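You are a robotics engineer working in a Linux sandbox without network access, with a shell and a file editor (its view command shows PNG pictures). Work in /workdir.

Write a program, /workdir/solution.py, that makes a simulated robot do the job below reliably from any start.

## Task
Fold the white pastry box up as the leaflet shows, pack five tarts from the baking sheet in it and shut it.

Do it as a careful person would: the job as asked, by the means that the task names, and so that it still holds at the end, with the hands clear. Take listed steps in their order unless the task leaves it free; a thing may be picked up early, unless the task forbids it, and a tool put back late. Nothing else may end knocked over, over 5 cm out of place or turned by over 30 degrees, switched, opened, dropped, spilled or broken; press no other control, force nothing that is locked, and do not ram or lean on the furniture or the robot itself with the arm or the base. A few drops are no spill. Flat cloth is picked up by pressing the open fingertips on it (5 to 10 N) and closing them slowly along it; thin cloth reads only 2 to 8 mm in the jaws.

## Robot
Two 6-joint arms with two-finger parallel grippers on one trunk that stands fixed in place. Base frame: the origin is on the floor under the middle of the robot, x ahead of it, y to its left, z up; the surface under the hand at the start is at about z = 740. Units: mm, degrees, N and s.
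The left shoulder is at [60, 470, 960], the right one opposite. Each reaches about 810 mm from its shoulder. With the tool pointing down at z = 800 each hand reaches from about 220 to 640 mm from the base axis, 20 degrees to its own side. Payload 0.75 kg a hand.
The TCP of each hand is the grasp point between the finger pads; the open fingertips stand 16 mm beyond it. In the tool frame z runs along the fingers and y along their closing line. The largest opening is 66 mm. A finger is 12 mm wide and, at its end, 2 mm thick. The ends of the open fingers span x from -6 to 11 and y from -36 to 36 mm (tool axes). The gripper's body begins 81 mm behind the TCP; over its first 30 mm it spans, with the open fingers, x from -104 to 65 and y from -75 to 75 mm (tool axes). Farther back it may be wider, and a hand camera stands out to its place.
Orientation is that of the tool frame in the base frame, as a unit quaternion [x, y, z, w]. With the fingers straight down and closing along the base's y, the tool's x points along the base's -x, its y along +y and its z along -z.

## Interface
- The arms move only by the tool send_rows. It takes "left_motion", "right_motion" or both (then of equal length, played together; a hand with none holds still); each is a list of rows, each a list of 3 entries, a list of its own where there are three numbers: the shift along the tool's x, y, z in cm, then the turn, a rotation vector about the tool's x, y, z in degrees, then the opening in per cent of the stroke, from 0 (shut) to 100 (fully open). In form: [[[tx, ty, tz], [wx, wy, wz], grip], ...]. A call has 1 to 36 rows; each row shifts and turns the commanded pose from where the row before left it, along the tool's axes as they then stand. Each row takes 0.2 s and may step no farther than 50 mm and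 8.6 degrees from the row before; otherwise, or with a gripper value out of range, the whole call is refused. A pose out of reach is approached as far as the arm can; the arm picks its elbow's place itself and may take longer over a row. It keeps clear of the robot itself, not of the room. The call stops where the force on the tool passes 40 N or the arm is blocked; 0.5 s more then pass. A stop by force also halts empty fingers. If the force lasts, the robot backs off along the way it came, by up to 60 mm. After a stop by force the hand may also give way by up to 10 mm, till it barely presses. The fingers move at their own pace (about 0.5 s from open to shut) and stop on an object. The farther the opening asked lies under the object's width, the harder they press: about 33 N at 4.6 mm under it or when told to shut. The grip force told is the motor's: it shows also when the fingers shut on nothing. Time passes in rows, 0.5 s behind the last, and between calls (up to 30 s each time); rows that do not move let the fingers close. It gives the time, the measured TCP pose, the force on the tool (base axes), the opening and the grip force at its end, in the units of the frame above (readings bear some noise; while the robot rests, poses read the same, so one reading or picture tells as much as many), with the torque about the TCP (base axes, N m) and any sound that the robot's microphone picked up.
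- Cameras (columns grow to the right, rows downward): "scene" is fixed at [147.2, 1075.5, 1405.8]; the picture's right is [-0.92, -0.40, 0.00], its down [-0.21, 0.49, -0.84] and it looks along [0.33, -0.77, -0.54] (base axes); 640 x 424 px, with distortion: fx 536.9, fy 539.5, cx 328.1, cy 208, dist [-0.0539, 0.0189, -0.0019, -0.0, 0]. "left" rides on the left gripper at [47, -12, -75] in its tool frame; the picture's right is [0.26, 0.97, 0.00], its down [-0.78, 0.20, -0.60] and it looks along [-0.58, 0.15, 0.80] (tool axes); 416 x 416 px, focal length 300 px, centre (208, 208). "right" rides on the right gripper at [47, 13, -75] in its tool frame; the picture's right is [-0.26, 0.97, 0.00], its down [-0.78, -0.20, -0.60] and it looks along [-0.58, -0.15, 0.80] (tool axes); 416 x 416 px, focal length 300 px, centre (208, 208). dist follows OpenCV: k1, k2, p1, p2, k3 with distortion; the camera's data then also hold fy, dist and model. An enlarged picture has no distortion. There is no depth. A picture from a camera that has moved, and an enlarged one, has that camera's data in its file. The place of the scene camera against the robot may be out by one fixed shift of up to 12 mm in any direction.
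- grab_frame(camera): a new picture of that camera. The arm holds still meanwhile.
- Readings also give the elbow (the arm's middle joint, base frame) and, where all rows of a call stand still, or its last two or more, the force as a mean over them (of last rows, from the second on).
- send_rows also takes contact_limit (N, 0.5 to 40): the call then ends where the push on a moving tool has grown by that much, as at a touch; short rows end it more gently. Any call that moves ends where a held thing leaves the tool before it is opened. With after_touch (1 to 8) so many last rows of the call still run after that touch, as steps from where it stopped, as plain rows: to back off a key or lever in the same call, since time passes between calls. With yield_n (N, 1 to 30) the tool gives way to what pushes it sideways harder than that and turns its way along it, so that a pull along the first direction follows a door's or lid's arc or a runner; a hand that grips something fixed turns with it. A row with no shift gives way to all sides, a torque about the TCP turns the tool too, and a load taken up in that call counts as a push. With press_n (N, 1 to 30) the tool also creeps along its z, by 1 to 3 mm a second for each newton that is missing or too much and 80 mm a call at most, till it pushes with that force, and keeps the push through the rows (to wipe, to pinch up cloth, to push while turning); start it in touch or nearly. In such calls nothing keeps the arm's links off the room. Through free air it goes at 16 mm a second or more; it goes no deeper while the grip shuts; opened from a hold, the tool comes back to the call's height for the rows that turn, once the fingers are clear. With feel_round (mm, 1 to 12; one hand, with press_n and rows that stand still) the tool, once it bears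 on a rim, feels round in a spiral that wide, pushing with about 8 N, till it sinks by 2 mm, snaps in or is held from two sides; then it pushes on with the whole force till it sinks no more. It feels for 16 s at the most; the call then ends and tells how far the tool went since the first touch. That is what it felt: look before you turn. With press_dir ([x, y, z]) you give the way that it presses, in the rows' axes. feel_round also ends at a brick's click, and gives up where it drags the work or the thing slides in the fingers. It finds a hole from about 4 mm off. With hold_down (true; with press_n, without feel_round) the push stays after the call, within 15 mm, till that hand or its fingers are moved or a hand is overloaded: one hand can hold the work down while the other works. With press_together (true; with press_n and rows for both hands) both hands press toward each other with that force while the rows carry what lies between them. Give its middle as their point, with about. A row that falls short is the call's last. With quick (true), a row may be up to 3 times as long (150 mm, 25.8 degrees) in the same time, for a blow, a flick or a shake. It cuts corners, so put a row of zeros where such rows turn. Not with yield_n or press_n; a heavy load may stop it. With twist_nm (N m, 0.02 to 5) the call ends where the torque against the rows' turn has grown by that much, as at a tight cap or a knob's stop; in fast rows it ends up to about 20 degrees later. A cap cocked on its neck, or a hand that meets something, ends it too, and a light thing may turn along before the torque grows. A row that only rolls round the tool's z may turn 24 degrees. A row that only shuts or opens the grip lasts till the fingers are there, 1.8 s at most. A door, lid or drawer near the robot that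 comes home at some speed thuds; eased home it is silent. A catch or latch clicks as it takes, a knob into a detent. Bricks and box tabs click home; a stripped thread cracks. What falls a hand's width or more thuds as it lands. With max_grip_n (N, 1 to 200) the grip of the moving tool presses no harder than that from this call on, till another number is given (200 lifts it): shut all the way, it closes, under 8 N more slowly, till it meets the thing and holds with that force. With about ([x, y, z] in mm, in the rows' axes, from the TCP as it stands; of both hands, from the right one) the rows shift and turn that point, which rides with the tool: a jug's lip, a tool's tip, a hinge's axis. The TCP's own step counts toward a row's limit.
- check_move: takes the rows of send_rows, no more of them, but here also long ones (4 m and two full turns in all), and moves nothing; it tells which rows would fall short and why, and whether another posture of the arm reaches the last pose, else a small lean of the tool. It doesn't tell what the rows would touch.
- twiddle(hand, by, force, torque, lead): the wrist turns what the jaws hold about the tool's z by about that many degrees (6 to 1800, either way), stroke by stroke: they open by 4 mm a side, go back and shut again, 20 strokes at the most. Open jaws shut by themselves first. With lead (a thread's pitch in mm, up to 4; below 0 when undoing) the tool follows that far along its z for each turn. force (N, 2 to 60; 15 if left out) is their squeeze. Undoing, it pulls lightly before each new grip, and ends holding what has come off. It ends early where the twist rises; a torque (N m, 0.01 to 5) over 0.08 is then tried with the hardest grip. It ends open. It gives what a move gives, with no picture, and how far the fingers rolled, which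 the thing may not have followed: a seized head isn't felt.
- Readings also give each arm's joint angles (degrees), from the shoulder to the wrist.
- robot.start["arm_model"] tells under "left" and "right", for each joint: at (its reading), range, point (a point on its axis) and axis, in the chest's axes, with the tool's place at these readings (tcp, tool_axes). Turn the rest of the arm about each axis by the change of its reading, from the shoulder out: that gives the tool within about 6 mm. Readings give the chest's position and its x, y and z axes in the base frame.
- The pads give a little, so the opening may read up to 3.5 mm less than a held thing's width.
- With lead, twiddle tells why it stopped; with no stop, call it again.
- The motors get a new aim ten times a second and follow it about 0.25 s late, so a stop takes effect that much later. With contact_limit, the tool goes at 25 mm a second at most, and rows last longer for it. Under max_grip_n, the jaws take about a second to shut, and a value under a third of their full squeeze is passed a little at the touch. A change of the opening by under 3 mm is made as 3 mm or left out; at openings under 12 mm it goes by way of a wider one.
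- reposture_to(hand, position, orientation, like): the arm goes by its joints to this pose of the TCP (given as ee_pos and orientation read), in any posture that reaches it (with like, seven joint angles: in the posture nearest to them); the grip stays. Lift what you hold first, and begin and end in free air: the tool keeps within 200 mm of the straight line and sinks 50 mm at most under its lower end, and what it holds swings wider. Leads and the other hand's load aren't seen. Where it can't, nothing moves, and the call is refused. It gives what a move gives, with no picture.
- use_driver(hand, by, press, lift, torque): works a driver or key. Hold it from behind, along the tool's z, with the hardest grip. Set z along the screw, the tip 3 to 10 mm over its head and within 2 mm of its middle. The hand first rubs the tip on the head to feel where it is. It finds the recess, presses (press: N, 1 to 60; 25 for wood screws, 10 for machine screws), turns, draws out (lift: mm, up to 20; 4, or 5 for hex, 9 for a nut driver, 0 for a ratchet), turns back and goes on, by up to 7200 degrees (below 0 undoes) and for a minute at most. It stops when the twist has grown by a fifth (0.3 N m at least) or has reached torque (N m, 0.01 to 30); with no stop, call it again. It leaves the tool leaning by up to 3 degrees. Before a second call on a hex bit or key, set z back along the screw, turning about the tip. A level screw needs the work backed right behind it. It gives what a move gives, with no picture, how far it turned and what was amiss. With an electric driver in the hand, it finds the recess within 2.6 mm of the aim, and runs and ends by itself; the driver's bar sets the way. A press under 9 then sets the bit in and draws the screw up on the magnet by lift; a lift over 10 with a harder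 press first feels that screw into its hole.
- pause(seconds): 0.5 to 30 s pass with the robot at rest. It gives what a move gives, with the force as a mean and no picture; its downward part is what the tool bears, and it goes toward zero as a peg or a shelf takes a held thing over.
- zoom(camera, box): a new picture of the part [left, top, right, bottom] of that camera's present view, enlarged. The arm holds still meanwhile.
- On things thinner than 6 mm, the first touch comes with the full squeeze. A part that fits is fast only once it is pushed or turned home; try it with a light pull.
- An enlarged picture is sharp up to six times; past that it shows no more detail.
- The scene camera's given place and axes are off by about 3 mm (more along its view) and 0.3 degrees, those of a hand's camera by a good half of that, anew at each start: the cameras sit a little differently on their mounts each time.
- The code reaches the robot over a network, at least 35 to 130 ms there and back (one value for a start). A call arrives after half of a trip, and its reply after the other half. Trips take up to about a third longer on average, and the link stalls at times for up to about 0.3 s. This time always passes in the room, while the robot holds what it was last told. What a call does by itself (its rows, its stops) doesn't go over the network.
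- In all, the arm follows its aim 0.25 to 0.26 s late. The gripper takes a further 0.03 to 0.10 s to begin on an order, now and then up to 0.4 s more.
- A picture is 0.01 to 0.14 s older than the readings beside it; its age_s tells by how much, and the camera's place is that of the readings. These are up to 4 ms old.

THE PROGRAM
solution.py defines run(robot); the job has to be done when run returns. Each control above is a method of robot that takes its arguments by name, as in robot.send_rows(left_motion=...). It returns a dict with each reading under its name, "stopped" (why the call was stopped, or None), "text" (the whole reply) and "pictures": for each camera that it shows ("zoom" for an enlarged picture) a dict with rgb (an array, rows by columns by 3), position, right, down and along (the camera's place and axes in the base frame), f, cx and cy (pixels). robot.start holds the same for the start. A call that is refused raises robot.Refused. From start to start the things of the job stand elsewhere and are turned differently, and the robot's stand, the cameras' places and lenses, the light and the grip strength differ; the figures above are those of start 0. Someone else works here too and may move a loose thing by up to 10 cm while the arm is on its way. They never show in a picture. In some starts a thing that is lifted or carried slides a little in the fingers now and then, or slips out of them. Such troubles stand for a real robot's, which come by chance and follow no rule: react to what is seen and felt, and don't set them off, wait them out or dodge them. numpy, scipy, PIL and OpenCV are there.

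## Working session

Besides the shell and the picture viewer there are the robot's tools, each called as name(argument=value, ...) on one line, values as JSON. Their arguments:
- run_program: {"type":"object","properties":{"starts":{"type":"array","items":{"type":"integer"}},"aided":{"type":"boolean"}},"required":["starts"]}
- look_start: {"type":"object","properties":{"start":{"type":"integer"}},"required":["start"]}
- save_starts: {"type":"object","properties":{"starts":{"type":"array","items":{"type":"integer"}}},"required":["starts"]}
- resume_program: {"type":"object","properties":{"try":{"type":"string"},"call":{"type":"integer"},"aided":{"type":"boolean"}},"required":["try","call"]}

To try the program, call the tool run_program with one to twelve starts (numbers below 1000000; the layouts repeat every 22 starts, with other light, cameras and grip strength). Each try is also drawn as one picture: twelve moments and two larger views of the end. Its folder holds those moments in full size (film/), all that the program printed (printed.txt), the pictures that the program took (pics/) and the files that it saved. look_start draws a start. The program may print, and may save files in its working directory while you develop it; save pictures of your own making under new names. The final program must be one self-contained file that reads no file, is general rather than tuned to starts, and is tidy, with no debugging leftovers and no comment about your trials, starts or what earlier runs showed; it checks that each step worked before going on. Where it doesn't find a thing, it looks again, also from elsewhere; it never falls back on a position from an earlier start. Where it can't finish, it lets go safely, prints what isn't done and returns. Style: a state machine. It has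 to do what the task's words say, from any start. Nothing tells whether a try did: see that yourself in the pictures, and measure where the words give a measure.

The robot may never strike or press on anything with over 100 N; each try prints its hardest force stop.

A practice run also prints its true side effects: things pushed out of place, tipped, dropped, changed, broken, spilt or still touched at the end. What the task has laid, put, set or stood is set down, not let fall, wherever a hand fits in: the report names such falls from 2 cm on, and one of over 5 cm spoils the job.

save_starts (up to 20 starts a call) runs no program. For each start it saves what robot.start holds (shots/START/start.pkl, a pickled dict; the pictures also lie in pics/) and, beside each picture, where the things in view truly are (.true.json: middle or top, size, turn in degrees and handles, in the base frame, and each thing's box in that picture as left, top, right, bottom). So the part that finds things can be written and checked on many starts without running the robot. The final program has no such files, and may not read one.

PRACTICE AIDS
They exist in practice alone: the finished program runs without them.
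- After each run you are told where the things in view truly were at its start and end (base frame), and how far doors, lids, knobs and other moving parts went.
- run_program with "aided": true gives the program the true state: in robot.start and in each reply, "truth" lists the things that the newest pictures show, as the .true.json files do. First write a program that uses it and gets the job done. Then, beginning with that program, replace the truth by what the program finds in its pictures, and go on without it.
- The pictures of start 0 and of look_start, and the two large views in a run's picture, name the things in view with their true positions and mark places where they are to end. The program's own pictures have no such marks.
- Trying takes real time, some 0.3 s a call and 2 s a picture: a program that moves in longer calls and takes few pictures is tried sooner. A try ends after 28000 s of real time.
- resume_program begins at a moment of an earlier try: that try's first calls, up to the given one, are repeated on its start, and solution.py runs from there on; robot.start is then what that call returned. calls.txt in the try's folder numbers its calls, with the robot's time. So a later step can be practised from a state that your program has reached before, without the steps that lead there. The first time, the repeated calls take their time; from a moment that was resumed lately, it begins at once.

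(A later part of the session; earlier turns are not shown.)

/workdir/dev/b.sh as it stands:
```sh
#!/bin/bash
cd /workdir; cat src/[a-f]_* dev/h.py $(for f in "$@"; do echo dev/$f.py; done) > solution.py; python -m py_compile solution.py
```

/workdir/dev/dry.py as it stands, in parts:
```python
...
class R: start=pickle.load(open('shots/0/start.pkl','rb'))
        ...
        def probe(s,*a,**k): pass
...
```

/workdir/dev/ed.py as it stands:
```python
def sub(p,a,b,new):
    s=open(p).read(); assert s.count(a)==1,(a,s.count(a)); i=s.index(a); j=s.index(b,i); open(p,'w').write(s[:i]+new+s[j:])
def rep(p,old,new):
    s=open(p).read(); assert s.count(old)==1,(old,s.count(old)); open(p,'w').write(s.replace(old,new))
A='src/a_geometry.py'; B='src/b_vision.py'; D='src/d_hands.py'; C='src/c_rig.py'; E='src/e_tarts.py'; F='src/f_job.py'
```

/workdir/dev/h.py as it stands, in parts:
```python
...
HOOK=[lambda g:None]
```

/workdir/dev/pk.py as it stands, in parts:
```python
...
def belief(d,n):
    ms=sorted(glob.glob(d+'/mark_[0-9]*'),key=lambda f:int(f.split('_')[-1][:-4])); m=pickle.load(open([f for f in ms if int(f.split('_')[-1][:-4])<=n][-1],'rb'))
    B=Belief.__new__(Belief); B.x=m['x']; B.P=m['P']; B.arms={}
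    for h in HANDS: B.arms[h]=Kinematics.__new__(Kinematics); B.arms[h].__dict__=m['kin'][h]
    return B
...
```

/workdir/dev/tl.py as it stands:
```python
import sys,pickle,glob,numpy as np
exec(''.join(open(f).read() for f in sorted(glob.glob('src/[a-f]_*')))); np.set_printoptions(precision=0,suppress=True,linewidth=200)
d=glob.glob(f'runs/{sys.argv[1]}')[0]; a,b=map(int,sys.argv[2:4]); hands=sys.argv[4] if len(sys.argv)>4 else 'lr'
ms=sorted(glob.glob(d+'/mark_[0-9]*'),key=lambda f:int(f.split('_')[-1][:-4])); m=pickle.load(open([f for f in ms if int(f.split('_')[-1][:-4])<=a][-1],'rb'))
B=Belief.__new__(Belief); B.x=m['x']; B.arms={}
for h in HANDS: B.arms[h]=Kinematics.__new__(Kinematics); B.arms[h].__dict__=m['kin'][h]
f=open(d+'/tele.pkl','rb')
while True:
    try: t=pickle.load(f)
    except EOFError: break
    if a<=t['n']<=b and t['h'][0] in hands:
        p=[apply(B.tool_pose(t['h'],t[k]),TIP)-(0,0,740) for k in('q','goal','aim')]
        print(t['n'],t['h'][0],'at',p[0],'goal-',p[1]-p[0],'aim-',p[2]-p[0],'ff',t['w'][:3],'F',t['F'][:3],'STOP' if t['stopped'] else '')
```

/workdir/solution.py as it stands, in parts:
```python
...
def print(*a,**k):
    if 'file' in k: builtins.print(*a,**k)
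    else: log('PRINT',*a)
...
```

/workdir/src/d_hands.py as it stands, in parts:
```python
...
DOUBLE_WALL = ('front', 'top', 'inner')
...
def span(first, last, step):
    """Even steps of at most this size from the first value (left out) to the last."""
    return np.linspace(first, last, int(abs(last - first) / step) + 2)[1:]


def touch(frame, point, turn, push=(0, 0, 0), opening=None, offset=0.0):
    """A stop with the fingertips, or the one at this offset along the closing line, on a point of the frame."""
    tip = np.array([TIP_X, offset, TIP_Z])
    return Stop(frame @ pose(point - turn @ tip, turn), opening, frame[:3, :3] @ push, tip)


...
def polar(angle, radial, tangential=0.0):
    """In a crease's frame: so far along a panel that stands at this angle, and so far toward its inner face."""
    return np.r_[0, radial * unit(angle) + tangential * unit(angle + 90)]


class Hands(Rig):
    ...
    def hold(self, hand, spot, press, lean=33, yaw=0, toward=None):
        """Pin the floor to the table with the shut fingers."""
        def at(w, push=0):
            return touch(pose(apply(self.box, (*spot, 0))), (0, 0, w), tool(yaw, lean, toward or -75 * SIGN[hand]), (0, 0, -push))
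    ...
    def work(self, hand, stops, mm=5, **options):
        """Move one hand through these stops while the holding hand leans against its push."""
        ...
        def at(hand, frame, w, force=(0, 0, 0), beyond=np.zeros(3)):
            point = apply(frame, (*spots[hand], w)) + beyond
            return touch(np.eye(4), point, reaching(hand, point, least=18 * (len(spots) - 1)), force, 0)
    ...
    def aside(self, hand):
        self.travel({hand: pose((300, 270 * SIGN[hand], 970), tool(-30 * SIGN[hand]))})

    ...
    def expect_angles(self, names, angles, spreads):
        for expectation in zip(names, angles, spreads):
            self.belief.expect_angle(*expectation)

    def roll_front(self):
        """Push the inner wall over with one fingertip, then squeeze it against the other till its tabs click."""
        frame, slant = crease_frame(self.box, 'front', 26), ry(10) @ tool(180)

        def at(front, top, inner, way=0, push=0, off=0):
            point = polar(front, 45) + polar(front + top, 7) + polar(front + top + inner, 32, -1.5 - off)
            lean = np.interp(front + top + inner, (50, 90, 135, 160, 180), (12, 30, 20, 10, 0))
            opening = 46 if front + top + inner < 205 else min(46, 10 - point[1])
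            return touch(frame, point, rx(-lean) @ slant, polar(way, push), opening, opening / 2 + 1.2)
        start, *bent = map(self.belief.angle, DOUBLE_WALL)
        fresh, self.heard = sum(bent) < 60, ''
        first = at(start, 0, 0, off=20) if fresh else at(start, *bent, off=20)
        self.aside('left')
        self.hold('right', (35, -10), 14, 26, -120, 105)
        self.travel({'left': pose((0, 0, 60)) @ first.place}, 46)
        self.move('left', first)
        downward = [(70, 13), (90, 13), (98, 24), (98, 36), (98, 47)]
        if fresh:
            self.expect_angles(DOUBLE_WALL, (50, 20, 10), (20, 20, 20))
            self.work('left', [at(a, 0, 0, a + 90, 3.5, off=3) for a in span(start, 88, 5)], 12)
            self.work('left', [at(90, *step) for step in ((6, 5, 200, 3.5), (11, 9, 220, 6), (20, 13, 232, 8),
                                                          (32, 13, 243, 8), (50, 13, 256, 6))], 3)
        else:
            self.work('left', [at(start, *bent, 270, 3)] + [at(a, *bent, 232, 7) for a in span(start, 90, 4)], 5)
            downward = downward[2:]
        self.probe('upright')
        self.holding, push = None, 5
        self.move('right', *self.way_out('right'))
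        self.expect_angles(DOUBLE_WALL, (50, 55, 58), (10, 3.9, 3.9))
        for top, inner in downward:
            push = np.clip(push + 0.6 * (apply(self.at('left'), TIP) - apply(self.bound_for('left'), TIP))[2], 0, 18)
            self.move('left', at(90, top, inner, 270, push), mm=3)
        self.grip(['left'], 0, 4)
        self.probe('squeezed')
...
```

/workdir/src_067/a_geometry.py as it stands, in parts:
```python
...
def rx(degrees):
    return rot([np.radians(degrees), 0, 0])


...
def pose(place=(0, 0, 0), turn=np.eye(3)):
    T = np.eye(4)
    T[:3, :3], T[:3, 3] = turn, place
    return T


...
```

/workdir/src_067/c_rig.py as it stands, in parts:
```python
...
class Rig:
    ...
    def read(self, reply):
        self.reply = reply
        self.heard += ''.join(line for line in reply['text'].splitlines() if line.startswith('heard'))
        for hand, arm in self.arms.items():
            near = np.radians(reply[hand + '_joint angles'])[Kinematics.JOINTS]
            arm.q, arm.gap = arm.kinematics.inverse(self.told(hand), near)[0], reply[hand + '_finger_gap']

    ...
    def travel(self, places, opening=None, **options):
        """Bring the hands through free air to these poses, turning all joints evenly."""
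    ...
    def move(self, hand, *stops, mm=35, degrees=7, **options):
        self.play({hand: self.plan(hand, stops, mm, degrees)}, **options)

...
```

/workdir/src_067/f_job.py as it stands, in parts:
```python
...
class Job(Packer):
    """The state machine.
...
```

View /workdir/dev/v.png

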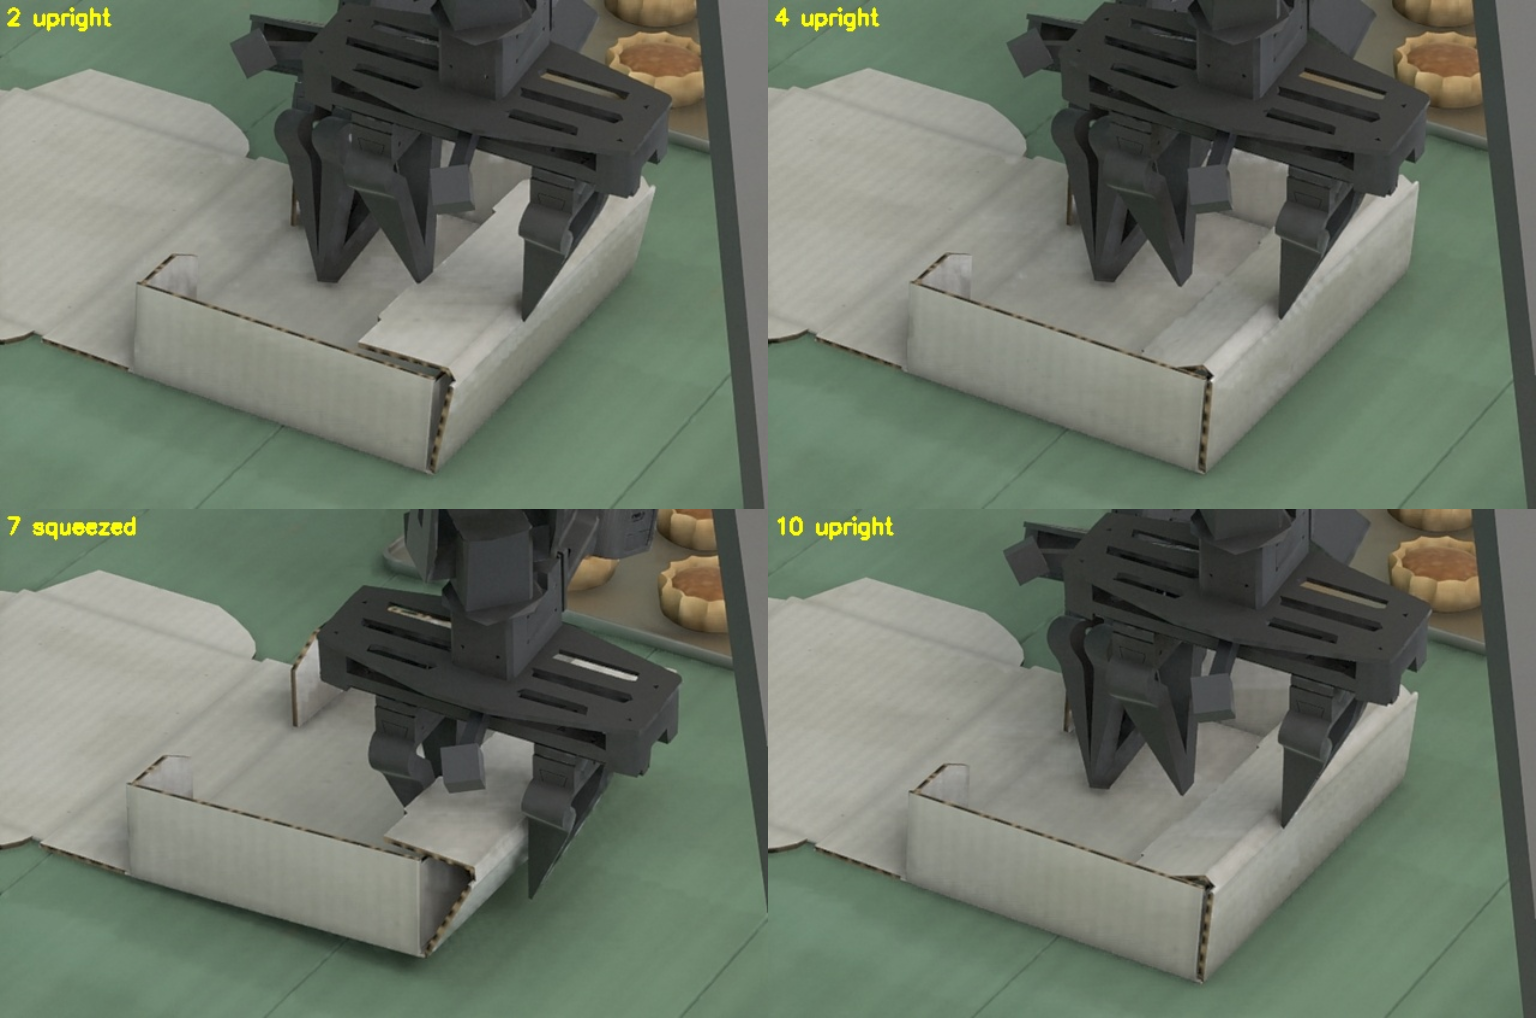

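```bash
cd /workdir && python - <<'EOF'
exec(open('dev/ed.py').read())
rep(D,"[at(start, *bent, 270, 3)] + [at(a, *bent, 232, 7) for a in span(start, 90, 4)], 5)","[at(start, *bent, 270, 3)] + [at(a, *bent, 260, 4) for a in span(start, 86, 4)], 5)")
EOF
cat > dev/e70.py <<'EOF'
def _h(g): g.expect_angles(DOUBLE_WALL,(50,55,58),(10,3.9,3.9)); Job.STATES['roll']=('rolling',2)
HOOK[0]=_h; STOP[0]='wings'
EOF
dev/b.sh e70
```

```text
(no output)
```

resume_program(try="067_start23", call=285, aided=true)

```text
start 23: the program ran to its end; ended at 577 s after 49 calls; force stops 2, the hardest at 46 N; side effects: tart sheet was pushed out of place; picture: runs/069_start23/film.png
truly, at the start (base frame, mm): white pastry box middle [402.0, 285.0, 741.0], turned -93.0 degrees; tart middle [316.0, -176.0, 753.0], turned 3.0 degrees; white pastry box inside top [404.0, 285.0, 743.0], turned -93.0 degrees; tart middle [312.0, -96.0, 753.0], turned 83.0 degrees; tart middle [394.0, -132.0, 753.0], turned 43.0 degrees; tart middle [308.0, -16.0, 753.0], turned 163.0 degrees; tart middle [390.0, -52.0, 753.0], turned 123.0 degrees; baking sheet middle [352.0, -94.0, 744.0], turned 3.0 degrees; white pastry box front wall middle [306.0, 290.0, 741.0], turned to -0.0 degrees (shut 90.0, open 0.0); white pastry box right front ear middle [297.0, 169.0, 741.0], turned to -0.0 degrees (shut 90.0, open 0.0); white pastry box right side middle [396.0, 164.0, 741.0], turned to 0.0 degrees (shut 90.0, open 0.0); white pastry box wall top middle [280.0, 291.0, 741.0], turned to -0.0 degrees (shut 90.0, open 0.0); white pastry box inner wall middle [254.0, 293.0, 741.0], turned to 0.0 degrees (shut 90.0, open 0.0); white pastry box right back ear middle [492.0,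 159.0, 741.0], turned to 0.0 degrees (shut 90.0, open 0.0); white pastry box back wall middle [499.0, 281.0, 741.0], turned to -0.0 degrees (shut 90.0, open 0.0); white pastry box left front ear middle [309.0, 412.0, 741.0], turned to -0.0 degrees (shut 90.0, open 0.0)
truly, at the end (base frame, mm): white pastry box middle [469.0, -4.0, 741.0], turned -92.0 degrees; white pastry box inside top [471.0, -4.0, 743.0], turned -92.0 degrees; tart middle [458.0, -337.0, 753.0], turned 169.0 degrees; tart middle [499.0, -258.0, 753.0], turned 129.0 degrees; tart middle [378.0, -335.0, 753.0], turned -110.0 degrees; tart middle [419.0, -257.0, 753.0], turned -150.0 degrees; baking sheet middle [458.0, -298.0, 744.0], turned 89.0 degrees; white pastry box left front ear middle [401.0, 68.0, 763.0], turned to 88.9 degrees (shut 90.0, open 0.0); white pastry box right side middle [465.0, -103.0, 764.0], turned to 91.5 degrees (shut 90.0, open 0.0); white pastry box left side middle [474.0, 94.0, 764.0], turned to 92.0 degrees (shut 90.0, open 0.0); white pastry box wall top middle [369.0, 0.0, 781.0], turned to 56.8 degrees (shut 90.0, open 0.0); white pastry box inner wall middle [392.0, -1.0, 788.0], turned to 60.6 degrees (shut 90.0, open 0.0); white pastry box front wall middle [381.0, 0.0, 759.0], turned to 52.4 degrees (shut 90.0, open 0.0); white pastry box right back ear middle [538.0, -80.0, 763.0], turned to 87.9 degrees (shut 90.0, open 0.0); white pastry box left back ear middle [544.0, 65.0, 763.0], turned to 88.0 degrees (shut 90.0, open 0.0); white pastry box back wall middle [566.0, -8.0, 742.0], turned to 0.0 degrees (shut 90.0, open 0.0)
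truly, parts that move: white pastry box front wall turns from 90 (shut) to 0 (open) degrees: -0 at the start, -0 to 76.1 on the way, 52.4 at the end; white pastry box right front ear turns from 90 (shut) to 0 (open) degrees: -0 at the start, -0 to 130.7 on the way, 88.8 at the end; white pastry box right side turns from 90 (shut) to 0 (open) degrees: 0 at the start, 0 to 92.4 on the way, 91.5 at the end; white pastry box wall top turns from 90 (shut) to 0 (open) degrees: -0 at the start, -0 to 58.9 on the way, 56.8 at the end; white pastry box inner wall turns from 90 (shut) to 0 (open) degrees: 0 at the start, 0 to 61.5 on the way, 60.6 at the end; white pastry box right back ear turns from 90 (shut) to 0 (open) degrees: 0 at the start, 0 to 88 on the way, 87.9 at the end; white pastry box back wall turns from 90 (shut) to 0 (open) degrees: -0 at the start, -0 to 2 on the way, 0 at the end; white pastry box left front ear turns from 90 (shut) to 0 (open) degrees: -0 at the start, -0 to 138.5 on the way, 88.9 at the end
```

```bash
cd /workdir; cut -c1-230 runs/069_start23/log.txt | head -50; python dev/tl.py 069_start23 301 320 l; ls runs/069_start23/snap*
```

```text
from (np.float64(0.6465402317699898), '/workdir/runs/067_start23/mark_285.pkl')
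MARK 286 call 286 t=488 box[437.  17.  -0.][425,10,1,tilt9] sideL=91 sideR=90 earFL=89 earFR=89 earBL=88 earBR=88 front=53(seen 50?) top=54 inner=61(seen 58)
STATE roll 286 
   survey 1: 3 of 3 fit
  2 upright [430,9,0] sideL=91 sideR=92 earFL=89 earFR=130 earBL=88 earBR=88 front=65 top=58 inner=61 l:lag[ 7.4  4.6 -6.5] F[-13.  12.  15.] g44 r:lag[0.2 1.7 2.2] F[ 1.  1. 16.] g0
   >> 308 ['stopped in row 4 (left hand): the force on the tool passed its limit at 46 N (the readings are from after the stop); the commanded pose is now the measured one']
PRINT While rolling: a move was stopped: stopped in row 4 (left hand): the force on the tool passed its limit at 46 N (the readings are from after the stop); the commanded pose is now the measured one
MARK 308 call 308 t=527 box[433.   9.  -0.][430,9,0] sideL=91 sideR=92(seen 89) earFL=89 earFR=130(seen 90) earBL=88 earBR=88 front=65(seen 50?) top=58 inner=61(seen 58)
STATE roll 308 
   survey 3: 3 of 3 fit
  4 upright [444,3,-1] earFL=138 earFR=89 front=74 inner=55 l:lag[ 4.5  2.4 -8.4] F[-14.  14.  18.] g44 r:lag[-0.1  1.1  2.3] F[ 8.  7. 16.] g0
   >> 330 ['stopped in row 3 (left hand): the force on the tool passed its limit at 43 N (the readings are from after the stop); the commanded pose is now the measured one']
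PRINT While rolling: a move was stopped: stopped in row 3 (left hand): the force on the tool passed its limit at 43 N (the readings are from after the stop); the commanded pose is now the measured one
PRINT Not done: rolling; folding the lid's wings; raising the back wall; folding the lid's flap; packing five tarts; shutting the lid; pushing the box off the baking sheet's place; putting the baking sheet back
END 577.0 box[447.   3.  -1.][444,3,-1] sideL=92 sideR=92 earFL=138(seen 90) earFR=89 earBL=88 earBR=88 front=74(seen 50?) top=58(seen 55) inner=55(seen 58) sheet[458.0, -298.0],89.0
301 l at [333.  34. 128.] goal- [2. 1. 1.] aim- [ 5. -4.  9.] ff [0. 0. 0.] F [-6.  8.  1.] 
302 l at [334.  33.  70.] goal- [ 1.  2. -1.] aim- [2. 0. 2.] ff [0. 0. 0.] F [ 1. -2.  4.] 
303 l at [360.  31.  48.] goal- [ 7.  5. -6.] aim- [12.  4. -4.] ff [ 1. -0. -4.] F [-13.  12.  15.] 
306 l at [362.  30.  48.] goal- [ 6.  5. -7.] aim- [10.  5. -4.] ff [ 1. -0. -4.] F [-10.  10.  13.] 
307 l at [367.  28.  47.] goal- [  3.   7. -17.] aim- [  2.  10. -24.] ff [-0.  0. -9.] F [-13.  16.  29.] 
308 l at [368.  27.  48.] goal- [  1.   8. -23.] aim- [-10.  21. -45.] ff [ -0.   0. -18.] F [ 3. -3.  3.] STOP
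309 l at [366.  27.  48.] goal- [ 2.  0. -0.] aim- [ 6. -5. 15.] ff [0. 0. 0.] F [-5.  6.  0.] 
310 l at [367. 130. 106.] goal- [ 0. -2.  3.] aim- [ 4. -4. 18.] ff [0. 0. 0.] F [ 8. -7. -2.] 
311 l at [366. 130. 111.] goal- [ 1. -1.  4.] aim- [ 7. -5. 22.] ff [0. 0. 0.] F [ 0. -1. -6.] 
312 l at [303.  43. 183.] goal- [ 0. -0.  2.] aim- [ 2. -4. 12.] ff [0. 0. 0.] F [-4.  8. -2.] 
313 l at [302.  42. 182.] goal- [ 1. -0.  3.] aim- [ 3. -4. 13.] ff [0. 0. 0.] F [ 1. -1.  4.] 
314 l at [302.  43. 182.] goal- [-0. -0.  0.] aim- [ 1. -1.  3.] ff [0. 0. 0.] F [ 0. -2.  3.] 
318 l at [298. 271. 214.] goal- [ 1.  1. -0.] aim- [0. 1. 5.] ff [0. 0. 0.] F [ 6. -5.  0.] 
319 l at [296. 272. 214.] goal- [ 2. -0. -0.] aim- [1. 0. 6.] ff [0. 0. 0.] F [ 4. -4. -0.] 
320 l at [296. 272. 214.] goal- [ 2. -0. -0.] aim- [2. 0. 6.] ff [0. 0. 0.] F [ 5. -5.  0.] 
runs/069_start23/snap002.jpg
runs/069_start23/snap004.jpg
```

```bash
cd /workdir && python - <<'EOF'
exec(open('dev/ed.py').read())
sub(D,"        start, *bent = map(self.belief.angle, DOUBLE_WALL)","        self.probe('upright')",'''
        def astride(front, radius, lean, push=0, off=0):
            return touch(frame, polar(front, radius, -2.7 - off), rx(-lean) @ slant, polar(180, push), 38, -20.2)
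        start, *bent = map(self.belief.angle, DOUBLE_WALL)
        downward = [(70, 13), (90, 13), (98, 24), (98, 36), (98, 47)]
        if sum(bent) < 60:
            first = at(start, 0, 0, off=20)
            ways = [([at(a, 0, 0, a + 90, 3.5, off=3) for a in span(start, 88, 5)], 12),
                    ([at(90, *step) for step in ((6, 5, 200, 3.5), (11, 9, 220, 6), (20, 13, 232, 8),
                                                 (32, 13, 243, 8), (50, 13, 256, 6))], 3)]
        else:
            first, downward = astride(start, 47, 32, off=4), downward[2:]
            ways = [([astride(a, 37, 32, 4) for a in span(start, 90, 5)] + [astride(90, 34, 0, 3)], 5)]
        self.aside('left')
        self.hold('right', (35, -10), 14, 26, -120, 105)
        self.travel({'left': pose((0, 0, 60)) @ first.place}, first.opening)
        self.move('left', first)
        self.expect_angles(DOUBLE_WALL, (50, *bent), (20, 20, 20))
        self.heard = ''
        for way in ways:
            self.work('left', *way)
''')
EOF
sed -n 238,285p src/d_hands.py; dev/b.sh e70
```

```text
        for expectation in zip(names, angles, spreads):
            self.belief.expect_angle(*expectation)

    def roll_front(self):
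        """Push the inner wall over with one fingertip, then squeeze it against the other till its tabs click."""
        frame, slant = crease_frame(self.box, 'front', 26), ry(10) @ tool(180)

        def at(front, top, inner, way=0, push=0, off=0):
            point = polar(front, 45) + polar(front + top, 7) + polar(front + top + inner, 32, -1.5 - off)
            lean = np.interp(front + top + inner, (50, 90, 135, 160, 180), (12, 30, 20, 10, 0))
            opening = 46 if front + top + inner < 205 else min(46, 10 - point[1])
            return touch(frame, point, rx(-lean) @ slant, polar(way, push), opening, opening / 2 + 1.2)

        def astride(front, radius, lean, push=0, off=0):
            return touch(frame, polar(front, radius, -2.7 - off), rx(-lean) @ slant, polar(180, push), 38, -20.2)
        start, *bent = map(self.belief.angle, DOUBLE_WALL)
        downward = [(70, 13), (90, 13), (98, 24), (98, 36), (98, 47)]
        if sum(bent) < 60:
            first = at(start, 0, 0, off=20)
            ways = [([at(a, 0, 0, a + 90, 3.5, off=3) for a in span(start, 88, 5)], 12),
                    ([at(90, *step) for step in ((6, 5, 200, 3.5), (11, 9, 220, 6), (20, 13, 232, 8),
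                                                 (32, 13, 243, 8), (50, 13, 256, 6))], 3)]
        else:
            first, downward = astride(start, 47, 32, off=4), downward[2:]
            ways = [([astride(a, 37, 32, 4) for a in span(start, 90, 5)] + [astride(90, 34, 0, 3)], 5)]
        self.aside('left')
        self.hold('right', (35, -10), 14, 26, -120, 105)
        self.travel({'left': pose((0, 0, 60)) @ first.place}, first.opening)
        self.move('left', first)
        self.expect_angles(DOUBLE_WALL, (50, *bent), (20, 20, 20))
        self.heard = ''
        for way in ways:
            self.work('left', *way)
        self.probe('upright')
        self.holding, push = None, 5
        self.move('right', *self.way_out('right'))
        self.expect_angles(DOUBLE_WALL, (50, 55, 58), (10, 3.9, 3.9))
        for top, inner in downward:
            push = np.clip(push + 0.6 * (apply(self.at('left'), TIP) - apply(self.bound_for('left'), TIP))[2], 0, 18)
            self.move('left', at(90, top, inner, 270, push), mm=3)
        self.grip(['left'], 0, 4)
        self.probe('squeezed')
        for squeeze in (13, 14, 12) * 4:
            try:
                self.push_tabs_home(frame, squeeze)
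            except Trouble as trouble:
                print(f'While pushing the tabs home: {trouble}')
            if 'click' in self.heard:
```

resume_program(try="067_start23", call=285, aided=true)

```text
start 23: the program ran to its end; ended at 578 s after 57 calls; force stops 0; side effects: tart sheet was pushed out of place; picture: runs/070_start23/film.png
truly, at the start (base frame, mm): white pastry box middle [402.0, 285.0, 741.0], turned -93.0 degrees; tart middle [316.0, -176.0, 753.0], turned 3.0 degrees; white pastry box inside top [404.0, 285.0, 743.0], turned -93.0 degrees; tart middle [312.0, -96.0, 753.0], turned 83.0 degrees; tart middle [394.0, -132.0, 753.0], turned 43.0 degrees; tart middle [308.0, -16.0, 753.0], turned 163.0 degrees; tart middle [390.0, -52.0, 753.0], turned 123.0 degrees; baking sheet middle [352.0, -94.0, 744.0], turned 3.0 degrees; white pastry box front wall middle [306.0, 290.0, 741.0], turned to -0.0 degrees (shut 90.0, open 0.0); white pastry box right front ear middle [297.0, 169.0, 741.0], turned to -0.0 degrees (shut 90.0, open 0.0); white pastry box right side middle [396.0, 164.0, 741.0], turned to 0.0 degrees (shut 90.0, open 0.0); white pastry box wall top middle [280.0, 291.0, 741.0], turned to -0.0 degrees (shut 90.0, open 0.0); white pastry box inner wall middle [254.0, 293.0, 741.0], turned to 0.0 degrees (shut 90.0, open 0.0); white pastry box right back ear middle [492.0, 159.0, 741.0], turned to 0.0 degrees (shut 90.0, open 0.0); white pastry box back wall middle [499.0, 281.0, 741.0], turned to -0.0 degrees (shut 90.0, open 0.0); white pastry box left front ear middle [309.0, 412.0, 741.0], turned to -0.0 degrees (shut 90.0, open 0.0)
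truly, at the end (base frame, mm): white pastry box middle [434.0, 9.0, 742.0], turned -90.0 degrees; white pastry box inside top [436.0, 9.0, 743.0], turned -90.0 degrees; tart middle [458.0, -337.0, 753.0], turned 169.0 degrees; tart middle [499.0, -258.0, 753.0], turned 129.0 degrees; tart middle [378.0, -335.0, 753.0], turned -110.0 degrees; tart middle [419.0, -257.0, 753.0], turned -150.0 degrees; baking sheet middle [458.0, -298.0, 744.0], turned 89.0 degrees; white pastry box left front ear middle [363.0, 79.0, 764.0], turned to 89.6 degrees (shut 90.0, open 0.0); white pastry box left side middle [434.0, 108.0, 764.0], turned to 90.7 degrees (shut 90.0, open 0.0); white pastry box right side middle [433.0, -90.0, 764.0], turned to 90.0 degrees (shut 90.0, open 0.0); white pastry box wall top middle [363.0, 9.0, 787.0], turned to 90.2 degrees (shut 90.0, open 0.0); white pastry box front wall middle [359.0, 9.0, 764.0], turned to 89.4 degrees (shut 90.0, open 0.0); white pastry box inner wall middle [367.0, 9.0, 764.0], turned to 88.9 degrees (shut 90.0, open 0.0); white pastry box left back ear middle [506.0, 82.0, 764.0], turned to 87.8 degrees (shut 90.0, open 0.0); white pastry box right back ear middle [505.0, -65.0, 764.0], turned to 87.8 degrees (shut 90.0, open 0.0); white pastry box back wall middle [531.0, 9.0, 742.0], turned to -0.2 degrees (shut 90.0, open 0.0)
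truly, parts that move: white pastry box front wall turns from 90 (shut) to 0 (open) degrees: -0 at the start, -0 to 90.5 on the way, 89.4 at the end; white pastry box right front ear turns from 90 (shut) to 0 (open) degrees: -0 at the start, -0 to 90.1 on the way, 89.6 at the end; white pastry box right side turns from 90 (shut) to 0 (open) degrees: 0 at the start, 0 to 90.1 on the way, 90 at the end; white pastry box wall top turns from 90 (shut) to 0 (open) degrees: -0 at the start, -0 to 90.2 on the way, 90.2 at the end; white pastry box inner wall turns from 90 (shut) to 0 (open) degrees: 0 at the start, 0 to 109.7 on the way, 88.9 at the end; white pastry box right back ear turns from 90 (shut) to 0 (open) degrees: 0 at the start, 0 to 88 on the way, 87.8 at the end; white pastry box back wall turns from 90 (shut) to 0 (open) degrees: -0 at the start, -0.7 to 2 on the way, -0.2 at the end; white pastry box left front ear turns from 90 (shut) to 0 (open) degrees: -0 at the start, -0 to 90.1 on the way, 89.6 at the end
```

```bash
cd /workdir; cut -c1-230 runs/070_start23/log.txt | head -50; python dev/tl.py 070_start23 301 325 l; ls runs/070_start23/snap*
```

```text
from (np.float64(0.6465402317699898), '/workdir/runs/067_start23/mark_285.pkl')
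MARK 286 call 286 t=488 box[437.  17.  -0.][425,10,1,tilt9] sideL=91 sideR=90 earFL=89 earFR=89 earBL=88 earBR=88 front=53(seen 50?) top=54 inner=61(seen 58)
STATE roll 286 
   survey 1: 3 of 3 fit
  2 upright [429,9,0] sideL=91 sideR=90 earFL=90 earFR=90 earBL=88 earBR=88 front=90 top=56 inner=60 l:lag[ 0.4  0.7 -1.2] F[-12.  10.   3.] g39 r:lag[1.3 2.1 2.2] F[-4. -4. 16.] g0
  3 squeezed [432,11,0,tilt2] top=71 inner=109 l:lag[ 2.7 -2.2  3.6] F[  9. -12.   0.] g8 r:lag[-3.   0.5 -4.5] F[10.  6. -4.] g0
   >> 320 ['heard: click, click']
   survey 4: 3 of 3 fit
MARK 329 call 329 t=557 box[436.   8.  -1.][434,9,0] sideL=91 sideR=90 earFL=90 earFR=90 earBL=88 earBR=88 front=89 top=81(seen 85) inner=98(seen 94)
STATE roll 329 
  5 seated [434,9,0] top=90 inner=89 r:lag[-0.2  0.4  1.5] F[ 7. 12. 26.] g0
PRINT Not done: rolling; folding the lid's wings; raising the back wall; folding the lid's flap; packing five tarts; shutting the lid; pushing the box off the baking sheet's place; putting the baking sheet back
END 578.4 box[436.   8.  -1.][434,9,0] sideL=91 sideR=90 earFL=90 earFR=90 earBL=88 earBR=88 front=89 top=90(seen 85) inner=89(seen 94) sheet[458.0, -298.0],89.0
301 l at [338.  35. 104.] goal- [4. 0. 1.] aim- [ 6. -6.  9.] ff [0. 0. 0.] F [-4.  8.  3.] 
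302 l at [339.  34.  46.] goal- [ 2.  1. -0.] aim- [ 2. -1.  2.] ff [0. 0. 0.] F [ 1. -1.  3.] 
303 l at [376.  35.  37.] goal- [ 0.  1. -1.] aim- [15.  1.  8.] ff [ 3. -0. -0.] F [-12.  10.   3.] 
306 l at [385.  39.  37.] goal- [-8. -4. -2.] aim- [ 7. -4.  8.] ff [ 3. -0. -0.] F [-7.  8.  3.] 
307 l at [380.  40.  32.] goal- [-9. -5. -2.] aim- [-13.  -3.  -7.] ff [-0.  0. -6.] F [ 6. -5. 11.] 
308 l at [367.  42.  17.] goal- [ 1. -7.  8.] aim- [-3. -3.  1.] ff [-0.  0. -7.] F [-0.  2.  4.] 
309 l at [365.  38.  16.] goal- [ 1. -3.  4.] aim- [ 4. -9. 22.] ff [-0.  0. -3.] F [ 10. -11.  -6.] 
310 l at [363.  37.  17.] goal- [ 3. -2.  4.] aim- [ 5. -8. 22.] ff [-0.  0. -3.] F [  9. -12.   0.] 
313 l at [362.  38.  17.] goal- [ 4. -3.  3.] aim- [ 6. -8. 22.] ff [-0.  0. -3.] F [ 2. -4. -5.] 
314 l at [367.  36.  10.] goal- [-0. -1. -1.] aim- [ 2. -6.  7.] ff [0. 0. 0.] F [-7. 11.  3.] 
315 l at [366.  37.   8.] goal- [-0. -2.  1.] aim- [ 2. -7.  7.] ff [0. 0. 0.] F [-7. 11.  3.] 
316 l at [366.  35.   9.] goal- [0. 1. 1.] aim- [ 3. -8. 20.] ff [0. 0. 0.] F [ 10. -14.  -6.] 
317 l at [366.  35.   9.] goal- [1. 0. 1.] aim- [ 5. -8. 17.] ff [0. 0. 0.] F [-1.  2. -3.] 
318 l at [365.  35.  10.] goal- [ 1.  1. -0.] aim- [ 5. -8. 16.] ff [0. 0. 0.] F [-0.  2. -0.] 
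319 l at [365.  35.  10.] goal- [ 1.  1. -0.] aim- [ 5. -8. 16.] ff [0. 0. 0.] F [-2.  3. -0.] 
320 l at [365.  37.   3.] goal- [ 1. -1.  4.] aim- [-12.  14. -28.] ff [ -0.   0. -28.] F [ 5. -7. 30.] 
321 l at [365.  37.   3.] goal- [ 1. -1.  4.] aim- [-12.  14. -28.] ff [ -0.   0. -28.] F [ 6. -6. 31.] 
322 l at [366.  35.  12.] goal- [ 0.  0. -2.] aim- [  7. -11.  25.] ff [0. 0. 0.] F [ 0. -0. -7.] 
323 l at [366.  34.  14.] goal- [-0.  1. -4.] aim- [  6. -10.  24.] ff [0. 0. 0.] F [ 1. -1. -7.] 
324 l at [362.  35.  77.] goal- [ 0. -0. -5.] aim- [ 5. -9. 23.] ff [0. 0. 0.] F [ 1. -1. -5.] 
325 l at [365. 126. 109.] goal- [-3. -0. -0.] aim- [ 1. -3. 16.] ff [0. 0. 0.] F [ 8. -9. -3.] 
runs/070_start23/snap002.jpg
runs/070_start23/snap003.jpg
runs/070_start23/snap005.jpg
```

```bash
cd /workdir
cat > dev/final.sh <<'EOF'
#!/bin/bash
cd /workdir; cat src/[a-f]_* | grep -v '^\s*self\.probe(' > solution.py; python -m py_compile solution.py; grep -n probe solution.py; wc -l solution.py
EOF
chmod +x dev/final.sh; dev/final.sh; for f in src/[a-f]_*; do awk -v f=$f 'length>120 && !/self.probe/{print f":"NR": "$0}' $f; done; python -m pyflakes solution.py 2>&1 | head; python - <<'EOF'
import ast,re
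s=open('/workdir/solution.py').read(); t=ast.parse(s)
names=[n.name for n in ast.walk(t) if isinstance(n,(ast.FunctionDef,ast.ClassDef))]
names+=[x.id for n in ast.walk(t) if isinstance(n,ast.Assign) for tg in n.targets for x in ast.walk(tg) if isinstance(x,ast.Name)]
names+=[x.attr for n in ast.walk(t) if isinstance(n,ast.Assign) for tg in n.targets for x in ast.walk(tg) if isinstance(x,ast.Attribute)]
print([n for n in sorted(set(names)) if len(re.findall(r'\b'+n+r'\b',s))<2])
for n in ast.walk(t):
    if isinstance(n,ast.FunctionDef):
        used={x.id for b in n.body for x in ast.walk(b) if isinstance(x,ast.Name)}
        un=[a.arg for a in n.args.args if a.arg not in used]
        if un: print(n.name,un)
EOF
```

```text
1742 solution.py
src/b_vision.py:192:             seen &= cv2.fillConvexPoly(np.ones(seen.shape, np.uint8), cv2.convexHull(np.int32((shadow - low) / cell)), 0) > 0
src/b_vision.py:233:         best, grid = (-np.inf,), cell * np.mgrid[-int(165 / cell):int(165 / cell) + 1, -int(165 / cell):int(165 / cell) + 1]
src/b_vision.py:249:     inside, outside = (sample(kind, apply(rim, [[(x, y, 0) for x in range(-25, 26, 5)]])[..., :2] - low).mean() for y in (-6, 10))
src/b_vision.py:369:             guesses += [prior @ pose((5, 0, 0)), self._search_place(view, prior, 2 * spread[:2].max(), 2 * spread[5], skip)]
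src/d_hands.py:75:             self.travel({hand: self.viewpoint(hand, turns[hand], target, 330) for hand in HANDS}, FULL_GAP, max_grip_n=200)
src/d_hands.py:94:             return touch(pose(apply(self.box, (*spot, 0))), (0, 0, w), tool(yaw, lean, toward or -75 * SIGN[hand]), (0, 0, -push))
src/d_hands.py:125:             lag = {hand: (apply(goal, (*spot, 0)) - apply(self.at(hand), TIP)) * (1, 1, 0) for hand, spot in spots.items()}
src/d_hands.py:142:             self.drag({'left': (0, 0) if self.belief.angle('sideL') > 30 else (30, 0)}, pose((x, y, here[2]), rz(heading)))
src/d_hands.py:172:         way = [(polar(a, length, -1), (0, share * np.interp(a, (25, 60), (-14, -9)), np.interp(a, (0, 25, 50), (1.5, 2, 0))))
src/d_hands.py:191:         over = [at(polar(a, radius, -4), polar(a, 0, np.interp(a, (first, 58, 130, last), forces))) for a in span(first, last, 7)]
src/d_hands.py:201:             return self.grasp(ears[hand], tip, (12 * np.sign(tip[0]) - 90) * SIGN[hand], -np.sign(tip[0] * tip[1]), back, opening, **{ears[hand]: angle})
src/d_hands.py:234:         self.work('left', [touch(frame, point, turn, (0, 0, 0), 24, -12) for point in (edge(70, 14), edge(50, 10), edge(45, 0) + (0, 10, 10))], 12)
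src/d_hands.py:353:         """Tip the tray to get a finger under the lid's end, then swing lid and back wall up about the floor's crease."""
src/d_hands.py:406:             return touch(frame, point, tool(90, np.interp(lid, (55, 110, 150), (70, 66, 58)), -90), polar(lid + 90, push), 50)
src/d_hands.py:421:             return np.degrees(np.arccos(np.clip((np.hypot(left[1] - right[1] - 5.3, right[2] - 45.5) - 141) / 24, -1, 1)))
src/d_hands.py:433:         self.work('left', [on_lid(np.interp(a, upright, (back, 88)), a, np.interp(a, upright, (0, 2.5))) for a in span(lid, 152, 4)], 10)
src/d_hands.py:436:         self.together({'left': [on_lid(88, 152, 2)], 'right': [in_front(-152, 36), in_front(-185, 40), in_front(-195, 115, 38)]}, 15)
src/d_hands.py:460:         return touch(crease_frame(self.box, 'back'), np.array([0, -105, height]), tool(0, -14, 90), (0, 0, -push), 38, 19)
src/e_tarts.py:85:         """Find the sheet from right over it, taking of its two like headings the nearer to the last. Gives its tarts."""
src/e_tarts.py:86:         for target in ([] if self.sheet is None else [self.sheet[:2, 3]]) + [(440, -130), (440, -300), (540, -80), (350, -80)]:
src/e_tarts.py:131:         self.move('right', *[at(frame, 4.5) for start, end in zip([sheet] + way, way) for frame in between(start, end, 14, 3.5)])
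src/f_job.py:93:         return np.linalg.norm(self.box[:2, 3] - (x, y)) < mm and abs(wrapped(bearing(self.box[:2, 0]) - heading)) < mm / 3
src/f_job.py:115:                 self.move(hand, self.viewpoint(hand, tool(yaw, lean, toward), apply(self.box, (u, v, 0)), distance), mm=42)
src/f_job.py:234:                          if (off >= 9).all() and (amiss or not pastry_near(shot[0], self.belief.camera_pose(*shot), place))])
python3.13: No module named pyflakes
[]
```

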